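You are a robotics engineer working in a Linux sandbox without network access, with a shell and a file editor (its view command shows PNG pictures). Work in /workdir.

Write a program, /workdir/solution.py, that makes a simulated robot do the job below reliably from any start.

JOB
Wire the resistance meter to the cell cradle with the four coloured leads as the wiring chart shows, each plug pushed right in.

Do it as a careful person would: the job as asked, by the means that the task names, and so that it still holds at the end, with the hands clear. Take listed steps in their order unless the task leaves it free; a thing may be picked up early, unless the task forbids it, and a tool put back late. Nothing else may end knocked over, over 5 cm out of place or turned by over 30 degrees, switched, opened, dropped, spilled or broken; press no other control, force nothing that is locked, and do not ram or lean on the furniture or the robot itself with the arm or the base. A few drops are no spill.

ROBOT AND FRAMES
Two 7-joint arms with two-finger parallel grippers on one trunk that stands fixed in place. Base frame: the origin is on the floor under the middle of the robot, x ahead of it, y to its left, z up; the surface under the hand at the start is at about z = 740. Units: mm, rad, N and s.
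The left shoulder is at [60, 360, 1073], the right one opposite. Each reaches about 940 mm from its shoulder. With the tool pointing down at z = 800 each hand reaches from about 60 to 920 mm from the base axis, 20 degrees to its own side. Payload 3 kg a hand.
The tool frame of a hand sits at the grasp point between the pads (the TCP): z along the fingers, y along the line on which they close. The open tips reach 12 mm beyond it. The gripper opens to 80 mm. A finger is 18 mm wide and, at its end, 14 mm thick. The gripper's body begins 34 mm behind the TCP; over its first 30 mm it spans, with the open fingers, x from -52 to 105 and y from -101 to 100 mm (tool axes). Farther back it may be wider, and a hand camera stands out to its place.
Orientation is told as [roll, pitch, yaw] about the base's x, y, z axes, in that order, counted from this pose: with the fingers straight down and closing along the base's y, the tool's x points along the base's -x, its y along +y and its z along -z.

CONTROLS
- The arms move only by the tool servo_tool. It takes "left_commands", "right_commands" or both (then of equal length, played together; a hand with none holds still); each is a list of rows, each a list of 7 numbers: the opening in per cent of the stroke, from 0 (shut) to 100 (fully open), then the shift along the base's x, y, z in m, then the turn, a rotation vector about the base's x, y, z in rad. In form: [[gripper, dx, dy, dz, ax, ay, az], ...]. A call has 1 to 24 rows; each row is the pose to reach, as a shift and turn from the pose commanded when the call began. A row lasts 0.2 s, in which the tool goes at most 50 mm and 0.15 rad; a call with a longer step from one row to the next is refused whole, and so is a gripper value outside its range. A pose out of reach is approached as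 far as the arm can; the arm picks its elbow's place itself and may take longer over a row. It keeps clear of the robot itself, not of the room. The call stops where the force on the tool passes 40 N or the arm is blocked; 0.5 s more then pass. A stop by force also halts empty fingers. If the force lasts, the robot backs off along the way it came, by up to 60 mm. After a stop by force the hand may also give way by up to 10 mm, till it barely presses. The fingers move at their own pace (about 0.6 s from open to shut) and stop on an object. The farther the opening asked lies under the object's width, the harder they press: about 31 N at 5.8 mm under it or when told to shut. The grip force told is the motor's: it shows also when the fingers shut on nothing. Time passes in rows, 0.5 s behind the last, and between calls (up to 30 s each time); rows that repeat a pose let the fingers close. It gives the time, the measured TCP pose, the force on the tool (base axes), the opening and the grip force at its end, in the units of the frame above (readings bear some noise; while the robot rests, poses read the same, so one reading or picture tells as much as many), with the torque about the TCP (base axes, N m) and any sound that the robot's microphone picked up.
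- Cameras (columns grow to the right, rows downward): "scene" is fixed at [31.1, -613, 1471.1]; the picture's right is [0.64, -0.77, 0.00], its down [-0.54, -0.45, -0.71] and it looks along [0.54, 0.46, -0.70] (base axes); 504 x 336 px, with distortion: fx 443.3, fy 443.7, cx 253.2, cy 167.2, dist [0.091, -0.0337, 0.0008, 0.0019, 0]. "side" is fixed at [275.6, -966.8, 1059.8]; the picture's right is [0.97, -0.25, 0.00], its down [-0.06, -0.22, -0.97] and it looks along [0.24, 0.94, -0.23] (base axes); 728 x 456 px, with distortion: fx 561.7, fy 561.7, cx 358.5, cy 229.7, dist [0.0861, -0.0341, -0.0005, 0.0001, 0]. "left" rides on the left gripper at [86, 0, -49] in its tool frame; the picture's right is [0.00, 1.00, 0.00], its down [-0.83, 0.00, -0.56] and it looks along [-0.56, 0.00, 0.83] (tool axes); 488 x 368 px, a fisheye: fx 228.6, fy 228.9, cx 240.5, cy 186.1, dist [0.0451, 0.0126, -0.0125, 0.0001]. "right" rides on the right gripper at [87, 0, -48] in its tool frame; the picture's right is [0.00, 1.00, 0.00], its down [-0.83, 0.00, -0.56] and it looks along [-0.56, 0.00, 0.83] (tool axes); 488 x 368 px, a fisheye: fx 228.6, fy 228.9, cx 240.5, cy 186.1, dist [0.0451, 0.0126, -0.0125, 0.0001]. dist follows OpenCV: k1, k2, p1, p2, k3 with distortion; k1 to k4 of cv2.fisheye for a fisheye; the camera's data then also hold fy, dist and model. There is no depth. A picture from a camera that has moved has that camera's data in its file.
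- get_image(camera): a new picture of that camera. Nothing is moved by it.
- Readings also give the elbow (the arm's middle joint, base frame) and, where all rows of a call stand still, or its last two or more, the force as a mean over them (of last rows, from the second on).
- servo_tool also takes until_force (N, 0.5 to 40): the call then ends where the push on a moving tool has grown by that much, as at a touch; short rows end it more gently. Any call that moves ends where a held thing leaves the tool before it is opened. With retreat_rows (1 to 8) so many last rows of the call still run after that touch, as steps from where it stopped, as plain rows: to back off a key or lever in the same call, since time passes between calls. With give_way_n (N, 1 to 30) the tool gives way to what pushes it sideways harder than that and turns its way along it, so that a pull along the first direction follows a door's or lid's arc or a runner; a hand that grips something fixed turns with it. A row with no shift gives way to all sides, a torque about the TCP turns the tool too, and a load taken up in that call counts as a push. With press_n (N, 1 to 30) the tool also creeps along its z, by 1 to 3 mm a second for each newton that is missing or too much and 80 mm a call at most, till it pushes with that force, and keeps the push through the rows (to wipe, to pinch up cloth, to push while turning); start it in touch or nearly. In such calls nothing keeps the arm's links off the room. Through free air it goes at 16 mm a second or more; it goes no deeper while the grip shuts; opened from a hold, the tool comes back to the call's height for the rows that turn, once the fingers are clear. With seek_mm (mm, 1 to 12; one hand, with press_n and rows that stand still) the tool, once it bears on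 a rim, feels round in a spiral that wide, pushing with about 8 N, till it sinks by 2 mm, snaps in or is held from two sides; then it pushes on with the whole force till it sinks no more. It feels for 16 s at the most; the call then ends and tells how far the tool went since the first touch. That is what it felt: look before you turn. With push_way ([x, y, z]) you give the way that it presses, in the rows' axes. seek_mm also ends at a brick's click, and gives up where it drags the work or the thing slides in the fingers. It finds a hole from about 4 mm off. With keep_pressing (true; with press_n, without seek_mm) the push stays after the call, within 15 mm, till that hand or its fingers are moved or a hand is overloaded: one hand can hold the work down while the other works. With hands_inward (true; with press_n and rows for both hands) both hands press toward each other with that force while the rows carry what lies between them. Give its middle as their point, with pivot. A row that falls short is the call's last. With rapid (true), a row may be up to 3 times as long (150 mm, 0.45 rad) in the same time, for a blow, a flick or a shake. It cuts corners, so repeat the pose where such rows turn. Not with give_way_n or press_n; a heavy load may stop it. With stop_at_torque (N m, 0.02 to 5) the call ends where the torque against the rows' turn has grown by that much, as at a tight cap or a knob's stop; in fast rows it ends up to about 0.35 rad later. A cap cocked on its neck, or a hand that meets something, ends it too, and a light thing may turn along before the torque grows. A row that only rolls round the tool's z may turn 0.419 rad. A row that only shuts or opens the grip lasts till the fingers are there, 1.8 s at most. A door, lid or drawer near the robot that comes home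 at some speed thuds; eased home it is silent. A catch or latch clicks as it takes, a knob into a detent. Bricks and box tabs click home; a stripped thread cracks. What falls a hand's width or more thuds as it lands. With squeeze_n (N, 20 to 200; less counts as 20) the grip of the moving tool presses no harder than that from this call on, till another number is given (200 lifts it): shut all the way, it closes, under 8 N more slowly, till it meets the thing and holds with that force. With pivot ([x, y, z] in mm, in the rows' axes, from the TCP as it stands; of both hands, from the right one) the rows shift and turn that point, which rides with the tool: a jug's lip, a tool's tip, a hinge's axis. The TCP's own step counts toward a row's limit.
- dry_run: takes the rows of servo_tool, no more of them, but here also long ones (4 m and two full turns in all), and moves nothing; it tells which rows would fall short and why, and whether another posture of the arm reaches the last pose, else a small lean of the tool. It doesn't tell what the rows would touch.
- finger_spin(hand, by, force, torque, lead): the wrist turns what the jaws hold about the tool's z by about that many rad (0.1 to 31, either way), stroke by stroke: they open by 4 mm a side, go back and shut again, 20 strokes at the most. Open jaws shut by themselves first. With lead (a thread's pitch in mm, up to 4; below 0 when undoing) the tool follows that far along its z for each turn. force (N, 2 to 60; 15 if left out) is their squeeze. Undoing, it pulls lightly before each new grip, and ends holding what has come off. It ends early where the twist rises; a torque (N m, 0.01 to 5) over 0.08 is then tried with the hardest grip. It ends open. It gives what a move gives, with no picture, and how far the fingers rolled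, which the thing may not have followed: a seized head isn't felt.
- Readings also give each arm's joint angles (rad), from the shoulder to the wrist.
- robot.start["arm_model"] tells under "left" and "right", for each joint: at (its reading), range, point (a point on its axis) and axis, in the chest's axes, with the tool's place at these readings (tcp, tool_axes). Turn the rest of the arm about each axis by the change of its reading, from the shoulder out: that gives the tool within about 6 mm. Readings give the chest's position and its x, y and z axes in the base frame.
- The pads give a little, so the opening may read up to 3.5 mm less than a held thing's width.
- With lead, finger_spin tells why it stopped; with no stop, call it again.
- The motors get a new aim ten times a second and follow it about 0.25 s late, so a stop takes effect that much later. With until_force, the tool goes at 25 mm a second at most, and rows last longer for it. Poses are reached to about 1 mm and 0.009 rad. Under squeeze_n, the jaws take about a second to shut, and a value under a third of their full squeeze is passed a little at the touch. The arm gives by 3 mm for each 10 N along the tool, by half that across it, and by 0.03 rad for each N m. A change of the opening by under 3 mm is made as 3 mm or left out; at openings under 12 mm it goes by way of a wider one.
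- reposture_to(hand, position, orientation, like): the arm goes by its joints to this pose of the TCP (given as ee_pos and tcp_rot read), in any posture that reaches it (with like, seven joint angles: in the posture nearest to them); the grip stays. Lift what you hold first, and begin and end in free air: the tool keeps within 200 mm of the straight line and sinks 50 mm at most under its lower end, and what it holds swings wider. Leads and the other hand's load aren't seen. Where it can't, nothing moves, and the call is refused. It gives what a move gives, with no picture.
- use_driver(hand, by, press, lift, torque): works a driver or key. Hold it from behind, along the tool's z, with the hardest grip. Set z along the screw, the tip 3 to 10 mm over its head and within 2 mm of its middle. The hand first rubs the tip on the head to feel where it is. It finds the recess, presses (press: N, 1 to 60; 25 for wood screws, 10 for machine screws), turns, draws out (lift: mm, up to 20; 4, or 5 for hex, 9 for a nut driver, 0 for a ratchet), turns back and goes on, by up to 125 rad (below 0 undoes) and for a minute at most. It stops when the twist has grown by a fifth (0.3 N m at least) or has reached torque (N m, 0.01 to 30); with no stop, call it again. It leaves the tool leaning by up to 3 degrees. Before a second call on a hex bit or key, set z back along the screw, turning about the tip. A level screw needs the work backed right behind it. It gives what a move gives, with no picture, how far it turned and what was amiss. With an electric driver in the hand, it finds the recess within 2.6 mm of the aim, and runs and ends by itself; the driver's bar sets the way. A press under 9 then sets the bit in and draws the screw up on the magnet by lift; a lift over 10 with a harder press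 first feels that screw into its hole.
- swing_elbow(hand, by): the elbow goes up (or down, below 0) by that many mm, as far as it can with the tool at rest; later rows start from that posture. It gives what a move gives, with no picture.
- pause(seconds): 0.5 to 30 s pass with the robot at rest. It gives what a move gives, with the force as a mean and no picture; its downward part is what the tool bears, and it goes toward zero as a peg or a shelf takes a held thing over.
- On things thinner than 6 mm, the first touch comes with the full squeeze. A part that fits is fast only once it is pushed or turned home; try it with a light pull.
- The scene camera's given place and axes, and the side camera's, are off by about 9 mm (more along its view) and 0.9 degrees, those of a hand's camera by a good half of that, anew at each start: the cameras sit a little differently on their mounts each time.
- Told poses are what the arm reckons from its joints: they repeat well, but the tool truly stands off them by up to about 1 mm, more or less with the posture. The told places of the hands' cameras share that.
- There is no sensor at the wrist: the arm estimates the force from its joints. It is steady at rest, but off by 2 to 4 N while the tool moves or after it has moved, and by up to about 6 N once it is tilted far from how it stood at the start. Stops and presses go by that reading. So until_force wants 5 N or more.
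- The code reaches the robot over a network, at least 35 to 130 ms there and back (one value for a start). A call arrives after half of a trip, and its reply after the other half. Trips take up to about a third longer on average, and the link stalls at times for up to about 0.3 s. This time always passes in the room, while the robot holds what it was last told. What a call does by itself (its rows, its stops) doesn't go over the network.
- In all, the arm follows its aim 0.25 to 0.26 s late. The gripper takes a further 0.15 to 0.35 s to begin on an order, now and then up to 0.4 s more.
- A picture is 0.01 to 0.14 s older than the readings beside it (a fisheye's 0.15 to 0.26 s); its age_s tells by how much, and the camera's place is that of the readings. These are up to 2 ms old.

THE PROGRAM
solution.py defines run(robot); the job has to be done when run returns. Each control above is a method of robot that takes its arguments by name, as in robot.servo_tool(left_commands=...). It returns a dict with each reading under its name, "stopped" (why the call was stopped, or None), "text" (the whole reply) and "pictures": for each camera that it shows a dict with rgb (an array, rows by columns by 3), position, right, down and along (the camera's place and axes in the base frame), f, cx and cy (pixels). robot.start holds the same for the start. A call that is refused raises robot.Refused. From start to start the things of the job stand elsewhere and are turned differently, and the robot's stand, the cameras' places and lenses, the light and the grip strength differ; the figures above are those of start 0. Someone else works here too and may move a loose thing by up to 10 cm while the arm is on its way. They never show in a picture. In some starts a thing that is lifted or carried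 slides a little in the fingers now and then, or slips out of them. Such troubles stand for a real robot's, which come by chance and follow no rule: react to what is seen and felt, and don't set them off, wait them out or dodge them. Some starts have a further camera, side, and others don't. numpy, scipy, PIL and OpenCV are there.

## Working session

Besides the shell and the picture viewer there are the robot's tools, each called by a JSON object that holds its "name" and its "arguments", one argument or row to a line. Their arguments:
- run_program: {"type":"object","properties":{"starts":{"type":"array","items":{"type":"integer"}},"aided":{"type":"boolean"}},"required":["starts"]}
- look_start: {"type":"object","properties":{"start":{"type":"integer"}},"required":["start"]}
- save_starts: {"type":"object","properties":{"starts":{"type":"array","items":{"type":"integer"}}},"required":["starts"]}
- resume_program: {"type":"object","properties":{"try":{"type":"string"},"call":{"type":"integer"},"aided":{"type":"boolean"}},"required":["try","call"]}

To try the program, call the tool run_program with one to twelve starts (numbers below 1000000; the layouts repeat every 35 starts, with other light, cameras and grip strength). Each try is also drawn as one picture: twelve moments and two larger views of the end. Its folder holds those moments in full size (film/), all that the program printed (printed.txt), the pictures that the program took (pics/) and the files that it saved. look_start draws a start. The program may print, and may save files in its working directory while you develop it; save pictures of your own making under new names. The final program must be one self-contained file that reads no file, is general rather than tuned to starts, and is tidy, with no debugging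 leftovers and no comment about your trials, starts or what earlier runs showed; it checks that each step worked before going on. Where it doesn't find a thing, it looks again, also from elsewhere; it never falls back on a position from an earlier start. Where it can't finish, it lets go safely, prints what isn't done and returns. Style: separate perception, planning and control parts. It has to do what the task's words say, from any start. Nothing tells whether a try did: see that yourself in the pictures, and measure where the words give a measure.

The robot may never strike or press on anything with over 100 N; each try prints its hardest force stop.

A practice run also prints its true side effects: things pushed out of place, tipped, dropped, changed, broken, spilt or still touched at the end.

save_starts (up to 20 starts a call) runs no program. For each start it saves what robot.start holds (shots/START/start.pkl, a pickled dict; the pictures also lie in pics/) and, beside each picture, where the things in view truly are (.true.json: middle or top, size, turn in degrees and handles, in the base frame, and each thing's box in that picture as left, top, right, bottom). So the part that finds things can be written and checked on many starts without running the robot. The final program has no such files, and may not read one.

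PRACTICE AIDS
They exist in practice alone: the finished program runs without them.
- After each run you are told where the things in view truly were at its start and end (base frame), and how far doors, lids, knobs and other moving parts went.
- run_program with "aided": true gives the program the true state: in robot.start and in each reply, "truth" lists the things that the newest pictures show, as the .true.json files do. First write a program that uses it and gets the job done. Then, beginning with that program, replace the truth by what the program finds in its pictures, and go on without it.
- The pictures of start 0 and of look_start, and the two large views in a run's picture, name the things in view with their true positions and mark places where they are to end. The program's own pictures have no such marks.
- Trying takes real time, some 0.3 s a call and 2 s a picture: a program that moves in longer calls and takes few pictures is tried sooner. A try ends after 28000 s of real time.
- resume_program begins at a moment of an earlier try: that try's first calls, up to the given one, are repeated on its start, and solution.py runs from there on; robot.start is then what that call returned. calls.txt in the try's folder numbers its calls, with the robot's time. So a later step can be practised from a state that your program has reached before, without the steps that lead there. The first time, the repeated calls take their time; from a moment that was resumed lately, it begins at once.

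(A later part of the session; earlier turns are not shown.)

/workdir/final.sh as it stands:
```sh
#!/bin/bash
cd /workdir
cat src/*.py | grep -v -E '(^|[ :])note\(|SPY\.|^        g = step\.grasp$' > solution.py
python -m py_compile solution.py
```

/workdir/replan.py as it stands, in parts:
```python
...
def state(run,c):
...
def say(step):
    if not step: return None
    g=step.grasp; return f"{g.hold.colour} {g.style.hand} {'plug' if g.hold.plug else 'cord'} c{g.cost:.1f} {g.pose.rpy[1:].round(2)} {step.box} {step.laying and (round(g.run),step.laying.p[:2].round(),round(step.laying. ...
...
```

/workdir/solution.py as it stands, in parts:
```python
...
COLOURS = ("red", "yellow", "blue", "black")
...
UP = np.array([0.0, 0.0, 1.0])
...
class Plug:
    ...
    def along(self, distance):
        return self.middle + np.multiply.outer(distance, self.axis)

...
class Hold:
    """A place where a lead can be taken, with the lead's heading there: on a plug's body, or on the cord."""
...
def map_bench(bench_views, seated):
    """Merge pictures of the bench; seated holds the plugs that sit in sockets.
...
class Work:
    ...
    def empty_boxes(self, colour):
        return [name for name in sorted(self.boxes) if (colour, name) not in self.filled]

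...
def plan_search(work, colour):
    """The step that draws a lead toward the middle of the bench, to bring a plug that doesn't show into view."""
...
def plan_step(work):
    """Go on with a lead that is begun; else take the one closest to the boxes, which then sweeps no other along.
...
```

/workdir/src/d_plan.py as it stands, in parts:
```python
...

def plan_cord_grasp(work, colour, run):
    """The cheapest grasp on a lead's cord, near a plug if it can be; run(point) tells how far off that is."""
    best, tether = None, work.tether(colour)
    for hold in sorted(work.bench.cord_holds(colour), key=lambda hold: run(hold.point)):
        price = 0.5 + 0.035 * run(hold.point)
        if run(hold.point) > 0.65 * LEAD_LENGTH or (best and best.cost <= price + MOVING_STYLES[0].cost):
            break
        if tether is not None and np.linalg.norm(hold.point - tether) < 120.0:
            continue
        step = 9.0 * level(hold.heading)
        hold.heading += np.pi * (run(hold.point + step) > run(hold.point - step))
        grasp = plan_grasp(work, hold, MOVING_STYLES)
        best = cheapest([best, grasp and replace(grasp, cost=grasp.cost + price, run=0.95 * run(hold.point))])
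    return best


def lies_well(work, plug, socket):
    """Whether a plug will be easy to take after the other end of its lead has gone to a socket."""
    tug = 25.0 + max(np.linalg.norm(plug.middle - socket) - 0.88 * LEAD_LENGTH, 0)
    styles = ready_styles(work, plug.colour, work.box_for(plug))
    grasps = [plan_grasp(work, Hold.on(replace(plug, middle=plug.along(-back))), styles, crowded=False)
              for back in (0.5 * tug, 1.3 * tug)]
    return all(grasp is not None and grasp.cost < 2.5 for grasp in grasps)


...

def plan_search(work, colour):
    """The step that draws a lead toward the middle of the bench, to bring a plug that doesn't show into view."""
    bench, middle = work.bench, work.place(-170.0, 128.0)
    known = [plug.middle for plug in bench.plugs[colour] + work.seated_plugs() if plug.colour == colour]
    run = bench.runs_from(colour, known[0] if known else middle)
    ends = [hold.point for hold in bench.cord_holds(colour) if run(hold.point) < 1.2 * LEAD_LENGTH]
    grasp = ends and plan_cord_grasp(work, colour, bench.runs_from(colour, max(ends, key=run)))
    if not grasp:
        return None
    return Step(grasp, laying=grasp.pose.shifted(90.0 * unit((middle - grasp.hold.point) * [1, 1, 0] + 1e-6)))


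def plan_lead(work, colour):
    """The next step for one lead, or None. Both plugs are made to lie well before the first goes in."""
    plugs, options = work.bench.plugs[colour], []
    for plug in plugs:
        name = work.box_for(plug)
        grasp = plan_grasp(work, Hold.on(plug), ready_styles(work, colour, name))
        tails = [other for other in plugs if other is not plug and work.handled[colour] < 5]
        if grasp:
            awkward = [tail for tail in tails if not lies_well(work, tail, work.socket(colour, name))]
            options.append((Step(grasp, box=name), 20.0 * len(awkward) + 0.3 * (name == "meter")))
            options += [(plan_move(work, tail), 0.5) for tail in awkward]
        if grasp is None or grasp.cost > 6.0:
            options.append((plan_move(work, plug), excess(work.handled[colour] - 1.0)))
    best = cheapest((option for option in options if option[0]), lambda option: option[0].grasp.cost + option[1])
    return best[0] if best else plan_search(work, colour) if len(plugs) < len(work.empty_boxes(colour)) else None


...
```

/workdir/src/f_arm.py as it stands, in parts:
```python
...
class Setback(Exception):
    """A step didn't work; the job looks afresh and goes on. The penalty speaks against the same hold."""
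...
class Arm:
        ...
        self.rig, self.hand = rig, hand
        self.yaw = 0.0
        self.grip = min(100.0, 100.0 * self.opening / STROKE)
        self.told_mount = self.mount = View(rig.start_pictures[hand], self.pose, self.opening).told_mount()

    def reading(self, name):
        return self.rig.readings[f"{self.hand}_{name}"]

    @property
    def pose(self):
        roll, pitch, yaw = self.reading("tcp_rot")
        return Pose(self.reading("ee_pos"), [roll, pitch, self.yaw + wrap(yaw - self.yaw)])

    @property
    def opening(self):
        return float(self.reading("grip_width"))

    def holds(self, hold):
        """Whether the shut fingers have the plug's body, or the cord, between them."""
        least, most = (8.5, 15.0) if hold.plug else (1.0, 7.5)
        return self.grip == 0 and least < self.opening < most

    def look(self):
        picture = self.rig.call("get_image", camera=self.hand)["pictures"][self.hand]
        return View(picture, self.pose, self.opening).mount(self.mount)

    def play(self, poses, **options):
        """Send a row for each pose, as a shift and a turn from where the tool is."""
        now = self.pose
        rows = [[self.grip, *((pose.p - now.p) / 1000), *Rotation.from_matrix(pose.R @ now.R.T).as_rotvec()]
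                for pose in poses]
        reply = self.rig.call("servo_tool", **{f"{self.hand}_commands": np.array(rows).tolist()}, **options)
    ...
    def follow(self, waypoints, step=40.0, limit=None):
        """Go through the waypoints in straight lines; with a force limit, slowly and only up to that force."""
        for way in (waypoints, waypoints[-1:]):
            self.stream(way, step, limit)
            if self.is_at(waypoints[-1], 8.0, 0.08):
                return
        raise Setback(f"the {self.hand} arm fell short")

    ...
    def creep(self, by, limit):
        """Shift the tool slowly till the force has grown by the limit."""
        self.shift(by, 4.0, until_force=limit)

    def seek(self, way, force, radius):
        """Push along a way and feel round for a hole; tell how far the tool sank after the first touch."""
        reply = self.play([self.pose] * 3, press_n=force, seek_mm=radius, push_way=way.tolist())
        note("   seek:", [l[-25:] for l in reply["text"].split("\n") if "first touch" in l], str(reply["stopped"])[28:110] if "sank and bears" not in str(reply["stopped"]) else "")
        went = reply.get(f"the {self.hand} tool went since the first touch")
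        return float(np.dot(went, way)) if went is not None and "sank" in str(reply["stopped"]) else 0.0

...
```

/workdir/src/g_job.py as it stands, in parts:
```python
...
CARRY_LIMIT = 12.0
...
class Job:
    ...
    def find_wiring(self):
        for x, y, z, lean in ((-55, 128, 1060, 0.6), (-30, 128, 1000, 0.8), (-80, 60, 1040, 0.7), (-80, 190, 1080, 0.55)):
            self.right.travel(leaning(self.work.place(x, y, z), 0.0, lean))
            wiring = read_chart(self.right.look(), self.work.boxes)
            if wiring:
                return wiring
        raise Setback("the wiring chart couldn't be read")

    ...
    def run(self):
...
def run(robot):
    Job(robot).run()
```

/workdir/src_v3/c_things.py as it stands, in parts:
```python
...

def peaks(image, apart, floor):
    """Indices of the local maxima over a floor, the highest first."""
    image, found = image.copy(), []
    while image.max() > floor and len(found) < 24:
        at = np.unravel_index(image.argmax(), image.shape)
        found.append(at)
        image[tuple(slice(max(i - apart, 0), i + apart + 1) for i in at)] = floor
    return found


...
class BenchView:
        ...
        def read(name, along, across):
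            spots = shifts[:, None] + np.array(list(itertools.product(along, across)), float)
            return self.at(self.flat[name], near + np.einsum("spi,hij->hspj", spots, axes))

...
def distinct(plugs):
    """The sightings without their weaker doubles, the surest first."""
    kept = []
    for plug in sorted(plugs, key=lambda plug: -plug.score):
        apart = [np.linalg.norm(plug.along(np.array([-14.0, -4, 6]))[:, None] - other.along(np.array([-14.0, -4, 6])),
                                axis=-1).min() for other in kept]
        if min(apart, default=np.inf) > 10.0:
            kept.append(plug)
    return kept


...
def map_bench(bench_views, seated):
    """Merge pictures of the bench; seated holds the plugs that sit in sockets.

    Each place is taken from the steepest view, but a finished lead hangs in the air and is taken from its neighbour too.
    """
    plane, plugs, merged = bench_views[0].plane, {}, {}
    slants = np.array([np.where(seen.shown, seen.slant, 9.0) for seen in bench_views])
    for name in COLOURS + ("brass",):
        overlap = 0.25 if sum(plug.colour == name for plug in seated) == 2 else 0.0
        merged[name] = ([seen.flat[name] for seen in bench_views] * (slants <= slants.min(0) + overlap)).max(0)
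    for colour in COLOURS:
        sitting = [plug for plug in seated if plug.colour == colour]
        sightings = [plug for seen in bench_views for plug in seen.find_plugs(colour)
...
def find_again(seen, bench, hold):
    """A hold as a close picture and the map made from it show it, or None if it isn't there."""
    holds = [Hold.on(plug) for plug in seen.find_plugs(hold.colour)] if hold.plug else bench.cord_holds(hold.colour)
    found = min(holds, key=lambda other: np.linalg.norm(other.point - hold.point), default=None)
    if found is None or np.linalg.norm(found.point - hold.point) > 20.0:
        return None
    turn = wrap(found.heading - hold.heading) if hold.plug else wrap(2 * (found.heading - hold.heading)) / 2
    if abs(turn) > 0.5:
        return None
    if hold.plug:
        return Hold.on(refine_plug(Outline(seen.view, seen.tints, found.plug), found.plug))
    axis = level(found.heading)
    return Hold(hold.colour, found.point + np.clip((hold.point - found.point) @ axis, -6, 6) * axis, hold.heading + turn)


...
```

```bash
cd /workdir && python - <<'EOF'
def sub(path, old, new, n=1):
    s=open(path).read()
    assert s.count(old)==n,(path,old,s.count(old))
    open(path,'w').write(s.replace(old,new))
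c='src/c_things.py'
sub(c,'''def peaks(image, apart, floor):''','''def peaks(image, spacing, floor):''')
sub(c,'''slice(max(i - apart, 0), i + apart + 1)''','''slice(max(i - spacing, 0), i + spacing + 1)''')
sub(c,'''    kept = []
    for plug in sorted(plugs, key=lambda plug: -plug.score):
        apart = [np.linalg.norm(plug.along(np.array([-14.0, -4, 6]))[:, None] - other.along(np.array([-14.0, -4, 6])),
                                axis=-1).min() for other in kept]
        if min(apart, default=np.inf) > 10.0:
''','''    kept, body = [], np.array([-14.0, -4.0, 6.0])
    for plug in sorted(plugs, key=lambda plug: -plug.score):
        if all(cdist(plug.along(body), other.along(body)).min() > 10.0 for other in kept):
''')
sub(c,'''    Each place is taken from the steepest view, but a finished lead hangs in the air and is taken from its neighbour too.
''','''    Each place is taken from the steepest view. A finished lead hangs in the air, so it is taken from the next one too.
''')
sub(c,'''    return Hold(hold.colour, found.point + np.clip((hold.point - found.point) @ axis, -6, 6) * axis, hold.heading + turn)
''','''    point = found.point + np.clip((hold.point - found.point) @ axis, -6, 6) * axis
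    return Hold(hold.colour, point, hold.heading + turn)
''')
sub('src/g_job.py','''        for x, y, z, lean in ((-55, 128, 1060, 0.6), (-30, 128, 1000, 0.8), (-80, 60, 1040, 0.7), (-80, 190, 1080, 0.55)):
''','''        """Read the chart, from other stands where it doesn't show well."""
        stands = ((-55, 128, 1060, 0.6), (-30, 128, 1000, 0.8), (-80, 60, 1040, 0.7), (-80, 190, 1080, 0.55))
        for x, y, z, lean in stands:
''')
d='src/d_plan.py'
s=open(d).read()
a=s.index('def plan_cord_grasp'); b=s.index('def lies_well')
s=s[:a]+s[a:b].replace('colour, run):','colour, run_to):').replace('run(','run_to(')+s[b:]
a=s.index('def plan_search'); b=s.index('def plan_lead')
s=s[:a]+s[a:b].replace('    run = bench','    run_to = bench').replace('run(hold','run_to(hold').replace('key=run)','key=run_to)')+s[b:]
open(d,'w').write(s)
EOF
./final.sh && awk 'length>120{print FILENAME": "FNR": "length}' solution.py; sed -n '/^def plan_cord_grasp/,/^def lies_well/p;/^def plan_search/,/^def plan_lead/p' solution.py; sed -n '/^class Job/,$p' solution.py | sed -n '60,330p'
```

```text
def plan_cord_grasp(work, colour, run_to):
    """The cheapest grasp on a lead's cord, near a plug if it can be; run_to(point) tells how far off that is."""
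    best, tether = None, work.tether(colour)
    for hold in sorted(work.bench.cord_holds(colour), key=lambda hold: run_to(hold.point)):
        price = 0.5 + 0.035 * run_to(hold.point)
        if run_to(hold.point) > 0.65 * LEAD_LENGTH or (best and best.cost <= price + MOVING_STYLES[0].cost):
            break
        if tether is not None and np.linalg.norm(hold.point - tether) < 120.0:
            continue
        step = 9.0 * level(hold.heading)
        hold.heading += np.pi * (run_to(hold.point + step) > run_to(hold.point - step))
        grasp = plan_grasp(work, hold, MOVING_STYLES)
        best = cheapest([best, grasp and replace(grasp, cost=grasp.cost + price, run=0.95 * run_to(hold.point))])
    return best


def lies_well(work, plug, socket):
def plan_search(work, colour):
    """The step that draws a lead toward the middle of the bench, to bring a plug that doesn't show into view."""
    bench, middle = work.bench, work.place(-170.0, 128.0)
    known = [plug.middle for plug in bench.plugs[colour] + work.seated_plugs() if plug.colour == colour]
    run_to = bench.runs_from(colour, known[0] if known else middle)
    ends = [hold.point for hold in bench.cord_holds(colour) if run_to(hold.point) < 1.2 * LEAD_LENGTH]
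    grasp = ends and plan_cord_grasp(work, colour, bench.runs_from(colour, max(ends, key=run_to)))
    if not grasp:
        return None
    return Step(grasp, laying=grasp.pose.shifted(90.0 * unit((middle - grasp.hold.point) * [1, 1, 0] + 1e-6)))


def plan_lead(work, colour):
            if wiring:
                return wiring
        raise Setback("the wiring chart couldn't be read")

    def survey(self, aside=0.0):
        """Map the bench from three stands over it."""
        arm, work = self.right, self.work
        arm.set_opening(STROKE)
        views = []
        for y in sorted((-80.0, 125.0, 330.0), reverse=bool(arm.pose.p[1] > work.place(0, 125)[1])):
            arm.travel(leaning(work.place(-125.0 - abs(aside), y + aside, 962.0), 0.0, -0.15))
            views.append(BenchView(arm.look(), work.boxes))
        work.bench = map_bench(views, work.seated_plugs())

    def inspect(self, name):
        """Look at the plugs in a box; note how far each stands out, and strike off those that aren't there."""
        box, work = self.work.boxes[name], self.work
        self.right.set_opening(STROKE)
        self.right.travel(leaning(box.middle - 40.0 * box.inward, box.yaw, 0.0).at_height(880.0))
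        seen = BenchView(self.right.look(), work.boxes)
        for colour in [colour for colour in COLOURS if (colour, name) in work.filled]:
            gap = standing_out(seen.view, seen.tints, work.seated_plug(colour, name))
            if gap is None:
                del work.filled[colour, name]
            else:
                work.filled[colour, name].gap = gap

    def look_closely(self, arm, grasp):
        """The grasp planned anew by a picture from just above it."""
        seen, work = BenchView(arm.look(), self.work.boxes), self.work
        bench = replace(map_bench([seen], work.seated_plugs()), bulky=work.bench.bulky)
        hold = find_again(seen, bench, grasp.hold)
        if hold is None:
            raise Setback(f"the {grasp.hold.colour} lead isn't where it was seen")
        better = plan_grasp(replace(work, bench=bench, failures=[], slack=0.5), hold, [grasp.style])
        if better is None or better.cost > grasp.cost + 4.0:
            raise Crowded(f"there is no room for the hand at the {hold.colour} lead")
        return replace(better, run=grasp.run)

    # ------------------------------------------------------------------- handling a lead

    def pick(self, grasp):
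        arm = self.rig.arms[grasp.style.hand]
        arm.set_opening(50.0)
        arm.travel(grasp.pose.at_height(TRAVEL_Z))
        grasp = self.look_closely(arm, grasp)
        arm.set_opening(grasp.opening)
        arm.follow([grasp.pose.shifted(50 * UP), grasp.pose.shifted(16 * UP)], step=25.0)
        arm.settle(grasp.pose.shifted(16 * UP))
        arm.creep(grasp.pose.p - arm.pose.p, 10.0)
        if arm.pose.p[2] - grasp.pose.p[2] > 4.5:
            raise Setback("something is under the fingers")
        arm.open_to(0.0)
        if not arm.holds(grasp.hold):
            raise Setback(f"the {grasp.hold.colour} lead wasn't caught")
        self.held = replace(grasp, pose=arm.pose)
        self.carry([arm.pose.at_height(TRAVEL_Z)])

    def carry(self, waypoints):
        """Move with the lead in hand, and stop as soon as a cord pulls."""
        arm = self.rig.arms[self.held.style.hand]
        arm.follow(waypoints, step=30.0, limit=CARRY_LIMIT)
        if not arm.holds(self.held.hold):
            raise Setback(f"the {self.held.hold.colour} lead has slipped out")

    def lay_down(self, pose):
        arm = self.rig.arms[self.held.style.hand]
        self.carry([over_laying(self.held, pose), pose.shifted(15 * UP)])
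        arm.creep(-14.0 * UP, 7.0)
        self.let_go(arm, RELEASE_OPENING)

    def let_go(self, arm, opening):
        arm.open_to(opening)
        self.held = None
        arm.shift(28.0 * UP)
        arm.follow([arm.pose.at_height(max(arm.pose.p[2], TRAVEL_Z))])

    # ------------------------------------------------------------------- plugging in

    def plugging_pose(self, name, back):
        """The pose that holds the plug level, its tip so far before its socket."""
        box, held = self.work.boxes[name], self.held
        tip = held.pose.to_tool(held.hold.plug.along(PIN_TIP)) * [1, 0, 1]
        pose = leaning(np.zeros(3), box.yaw, -held.pose.rpy[1])
        return pose.shifted(self.work.socket(held.hold.colour, name) - back * box.inward - pose.to_base(tip))

    def plug_in(self, name):
        arm, box, colour = self.right, self.work.boxes[name], self.held.hold.colour
        self.carry([self.plugging_pose(name, 50.0).at_height(TRAVEL_Z)])
        snaps, at_face = self.rig.snaps, self.plugging_pose(name, 0.0)
        try:
            self.carry([self.plugging_pose(name, 20.0).shifted(25 * UP), self.plugging_pose(name, 6.0)])
            arm.settle(self.plugging_pose(name, 4.0))
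            sunk = arm.seek(box.inward, 13.0, 7.0)
            depth = float((arm.pose.p - at_face.p) @ box.inward)
            if self.rig.snaps == snaps and sunk < 5.0 and depth < 9.0:
                depth += self.tilt_in(name, nose_up=arm.pose.p[2] < at_face.p[2] - 1.0)
        except Setback:
            arm.shift(-30.0 * box.inward, 10.0)
            arm.shift((TRAVEL_Z - arm.pose.p[2]) * UP)
            raise
        snapped = self.rig.snaps > snaps
        self.work.filled[colour, name] = Seat(0.0 if snapped else max(PIN_TIP - BODY_FRONT - depth, 5.0), snapped)
        arm.open_to(20.0)
        self.held = None
        self.press_home(colour, name)

    def tilt_in(self, name, nose_up):
        """Work in a plug that sits askew in the fingers, by tilting it about its tip; tell how much it gained."""
        arm, box, colour = self.right, self.work.boxes[name], self.held.hold.colour
        mouth = self.work.socket(colour, name) + 2.0 * box.inward
        tip, lean = arm.pose.to_tool(mouth), -arm.pose.rpy[1]
        for tilt in [lean - 0.12] * int(nose_up) + list(np.linspace(lean, STEEPEST_LEAN, 4)[1:]):
            pose = leaning(np.zeros(3), box.yaw, tilt)
            pose = pose.shifted(mouth - pose.to_base(tip))
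            arm.press(box.inward, 13.0, [arm.pose.toward(pose, min(row / 6, 1.0)) for row in range(9)])
            gain = float((arm.pose.to_base(tip) - mouth) @ box.inward)
            if gain > 3.0:
                return gain
        raise Setback(f"the {colour} pin didn't find its socket")

    def press_home(self, colour, name):
        """Shut the fingers round the boot of a plug in its socket, push, and work it up and down till it snaps in."""
        arm, box, seat, snaps = self.right, self.work.boxes[name], self.work.filled[colour, name], self.rig.snaps
        seat.presses += 1
        pose = leaning(np.zeros(3), box.yaw, plugging_lean(self.work, colour, name))
        shoulder = self.work.seated_plug(colour, name).along(BODY_REAR - excess(seat.gap) - 2.5)
        pose = pose.shifted(shoulder - pose.to_base([-FINGER_HALF_WIDTH, 0, 6.0]))
        arm.set_opening(20.0)
        if arm.pose.p[2] > pose.p[2] + 20.0:
            arm.travel(pose.at_height(TRAVEL_Z))
            arm.follow([pose], limit=CARRY_LIMIT)
        else:
            arm.follow([pose], step=10.0)
        arm.settle(pose)
        arm.open_to(0.0)
        if arm.opening < 1.0:
            del self.work.filled[colour, name]
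            raise Setback(f"the {colour} plug isn't in its socket")
        firm = not (seat.snapped and seat.home)
        sweep = (0, 0, 1, 2, 3, 4, 5, 4, 3, 2, 1, 0, -1, -2, -1, 0) if firm else (0, 0, 0, 1, 2, 1, 0, 0)
        for force in (28.0, 30.0) if firm else (20.0,):
            arm.press(box.inward, force, [arm.pose.shifted(rise * UP) for rise in sweep])
            if self.rig.snaps > snaps:
                seat.gap, seat.snapped = 0.0, True
                break
        arm.open_to(20.0)
        arm.shift(28.0 * UP - 8.0 * box.inward)
        arm.follow([arm.pose.at_height(TRAVEL_Z)])

    def secure(self, names):
        """Look at the plugs in some boxes and press those in doubt. Tell whether all were found as they should be."""
        work, count = self.work, len(self.work.filled)
        for name in sorted(names):
            self.inspect(name)
        doubtful = [end for end, seat in work.filled.items() if seat.wants_press]
        for colour, name in doubtful:
            self.press_home(colour, name)
        return not doubtful and len(work.filled) == count

    # ------------------------------------------------------------------- the course of the job

    def take_step(self, step):
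        by_left = step.grasp.style.hand == "left"
        if by_left:
            self.right.travel(PARKED["right"])
        self.pick(step.grasp)
        self.work.handled[step.grasp.hold.colour] += 1
        if step.box:
            self.plug_in(step.box)
        else:
            self.lay_down(step.laying)
        if by_left:
            self.left.travel(PARKED["left"])

    def recover(self, snagged):
        """Lay down what is held, where it was taken if a cord pulled, and bring both hands clear."""
        held = self.held
        if held:
            better = held.hold.plug and not snagged and plan_laying(self.work, held, held.hold.plug)
            for pose in filter(None, (better, held.pose)):
                if self.held and self.rig.arms[held.style.hand].holds(held.hold):
                    with suppress(Setback):
                        self.lay_down(pose)
        for arm in self.rig.arms.values():
            with suppress(Setback):
                if self.held and self.held.style.hand == arm.hand and arm.holds(self.held.hold):
                    arm.creep((self.held.pose.p[2] + 10.0 - arm.pose.p[2]) * UP, 7.0)
                if arm.grip == 0 or arm.pose.p[2] < TRAVEL_Z - 5:
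                    self.let_go(arm, 20.0)
        self.held = None
        if np.linalg.norm(self.left.pose.p - PARKED["left"].p) > 20:
            with suppress(Setback):
                self.left.travel(PARKED["left"])

    def wire_next(self):
        """Plan and take one step; where none shows, look from elsewhere. Tell whether there was one."""
        for aside in (0.0, -35.0, 35.0):
            self.survey(aside)
            step = plan_step(self.work)
            if step:
                break
        else:
            return False
        try:
            self.take_step(step)
        except Setback as setback:
            self.work.failures.append((step.grasp, setback.penalty))
            raise
        return True

    def wire(self):
        """Work till every plug is seen at home or nothing more can be done."""
        work = self.work
        for _ in range(MOST_STEPS):
            try:
                in_doubt = {name for (_, name), seat in work.filled.items() if seat.wants_press}
                if in_doubt:
                    self.secure(in_doubt)
                elif any(map(work.empty_boxes, COLOURS)):
                    if not self.wire_next():
                        return
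                elif self.secure(work.boxes):
                    return
            except Setback as setback:
                print(f"Setback: {setback}")
                self.recover(snagged=isinstance(setback, Stopped))

    def run(self):
        try:
            self.work = Work(self.measure_boxes(*self.find_boxes()))
            self.work.wiring = self.find_wiring()
        except Setback as setback:
            print(f"Not done: no lead is plugged in, as {setback}.")
            return
        self.wire()
        with suppress(Setback):
            self.right.travel(leaning(self.work.place(-200.0, -150.0, 1020.0), 0.0, 0.0))
        for colour, name in itertools.product(COLOURS, self.work.boxes):
            if (colour, name) not in self.work.filled:
                print(f"Not done: the {colour} lead isn't plugged into the {name}.")
            elif not self.work.filled[colour, name].home:
                print(f"Not done: the {colour} plug in the {name} doesn't look pushed right in.")


def run(robot):
    Job(robot).run()
```

```bash
cd /workdir && python - <<'EOF'
def sub(path, old, new, n=1):
    s=open(path).read()
    assert s.count(old)==n,(path,old,s.count(old))
    open(path,'w').write(s.replace(old,new))
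g='src/g_job.py'
sub('src/f_arm.py','''    def holds(self, hold):
        """Whether the shut fingers have the plug's body, or the cord, between them."""
        least, most = (8.5, 15.0) if hold.plug else (1.0, 7.5)
        return self.grip == 0 and least < self.opening < most
''','''    @property
    def loaded(self):
        """Whether the fingers are shut on something."""
        return self.grip == 0 and self.opening > 1.0

    def holds(self, hold):
        """Whether the fingers are shut on the plug's body, or on the cord, as the hold asks."""
        return self.loaded and (8.5 < self.opening < 15.0 if hold.plug else self.opening < 7.5)
''')
sub(g,'''    def carry(self, waypoints):
        """Move with the lead in hand, and stop as soon as a cord pulls."""
        arm = self.rig.arms[self.held.style.hand]
        arm.follow(waypoints, step=30.0, limit=CARRY_LIMIT)
        if not arm.holds(self.held.hold):
            raise Setback(f"the {self.held.hold.colour} lead has slipped out")

    def lay_down(self, pose):
        arm = self.rig.arms[self.held.style.hand]
''','''    @property
    def holder(self):
        return self.rig.arms[self.held.style.hand]

    def check_grip(self):
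        if not self.holder.holds(self.held.hold):
            raise Setback(f"the {self.held.hold.colour} lead has slipped in the fingers")

    def carry(self, waypoints):
        """Move with the lead in hand, and stop as soon as a cord pulls."""
        self.holder.follow(waypoints, step=30.0, limit=CARRY_LIMIT)
        self.check_grip()

    def lay_down(self, pose):
        arm = self.holder
''')
sub(g,'''            sunk = arm.seek(box.inward, 13.0, 7.0)
''','''            self.check_grip()
            sunk = arm.seek(box.inward, 13.0, 7.0)
''')
sub(g,'''        if arm.opening < 1.0:
            del''','''        if not arm.loaded:
            del''')
sub(g,'''                if self.held and self.rig.arms[held.style.hand].holds(held.hold):
                    with suppress(Setback):
                        self.lay_down(pose)
        for arm in self.rig.arms.values():
            with suppress(Setback):
                if self.held and self.held.style.hand == arm.hand and arm.holds(self.held.hold):
                    arm.creep((self.held.pose.p[2] + 10.0 - arm.pose.p[2]) * UP, 7.0)
''','''                if self.held and self.holder.loaded:
                    with suppress(Setback):
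                        self.lay_down(pose)
        for arm in self.rig.arms.values():
            with suppress(Setback):
                if self.held and arm.loaded:
                    arm.creep((held.pose.p[2] + 10.0 - arm.pose.p[2]) * UP, 7.0)
''')
EOF
./build.sh && python - <<'EOF'
import sys; sys.path.insert(0,'/workdir')
import logs, replan
from replan import *
import solution
print(solution.__name__, logs.map_bench.__module__)
m=sys.modules[logs.map_bench.__module__]
# a narrower map hides the right-hand plugs, to exercise the search
m.BENCH_SPAN_Y=(-20.0,540.0)
ims=[]
for run,c in (('019_start63',136),('019_start63',111),('019_start47',80),('019_start36',203)):
    w,S=state(run,c); step=plan_step(w); print(run,c,{k:len(v) for k,v in w.bench.plugs.items()},say(step))
    for col in COLOURS:
        if w.empty_boxes(col): print('   search',col,say(plan_search(w,col)))
EOF
./final.sh; awk 'length>120{print FILENAME": "FNR": "length}' solution.py
```

```text
solution dev
019_start63 136 {'red': 0, 'yellow': 1, 'blue': 0, 'black': 1} black right plug c0.0 [-0.2   1.47] meter None
   search yellow yellow right cord c6.5 [-0.25  1.84] None (0, array([ 574., -217.]), np.float64(1.84))
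   search black black right cord c6.5 [-0.25  1.33] None (0, array([ 593., -208.]), np.float64(1.33))
019_start63 111 {'red': 1, 'yellow': 1, 'blue': 0, 'black': 1} red right plug c0.0 [-0.3   1.57] meter None
   search red red right cord c26.4 [-0.25 -0.65] None (51, array([ 619., -167.]), np.float64(-0.65))
   search yellow yellow right cord c6.5 [-0.25 -1.31] None (0, array([ 573., -210.]), np.float64(-1.31))
   search black black right cord c6.5 [-0.25  1.32] None (0, array([ 593., -208.]), np.float64(1.32))
019_start47 80 {'red': 2, 'yellow': 1, 'blue': 0, 'black': 1} blue right cord c10.1 [0.45 3.64] None (65, array([ 471., -169.]), np.float64(3.64))
   search red red right cord c9.4 [-0.25 -1.49] None (79, array([ 443., -129.]), np.float64(-1.49))
   search yellow yellow right cord c7.8 [-0.25 -1.26] None (0, array([ 418., -211.]), np.float64(-1.26))
   search blue blue right cord c10.1 [0.45 3.64] None (65, array([ 471., -169.]), np.float64(3.64))
   search black black right cord c7.5 [-0.    1.57] None (0, array([ 432., -154.]), np.float64(1.57))
019_start36 203 {'red': 0, 'yellow': 1, 'blue': 0, 'black': 0} yellow right plug c0.0 [-0.2   1.57] meter None
   search yellow yellow right cord c7.1 [-0.25 -1.77] None (0, array([ 590., -254.]), np.float64(-1.77))
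```

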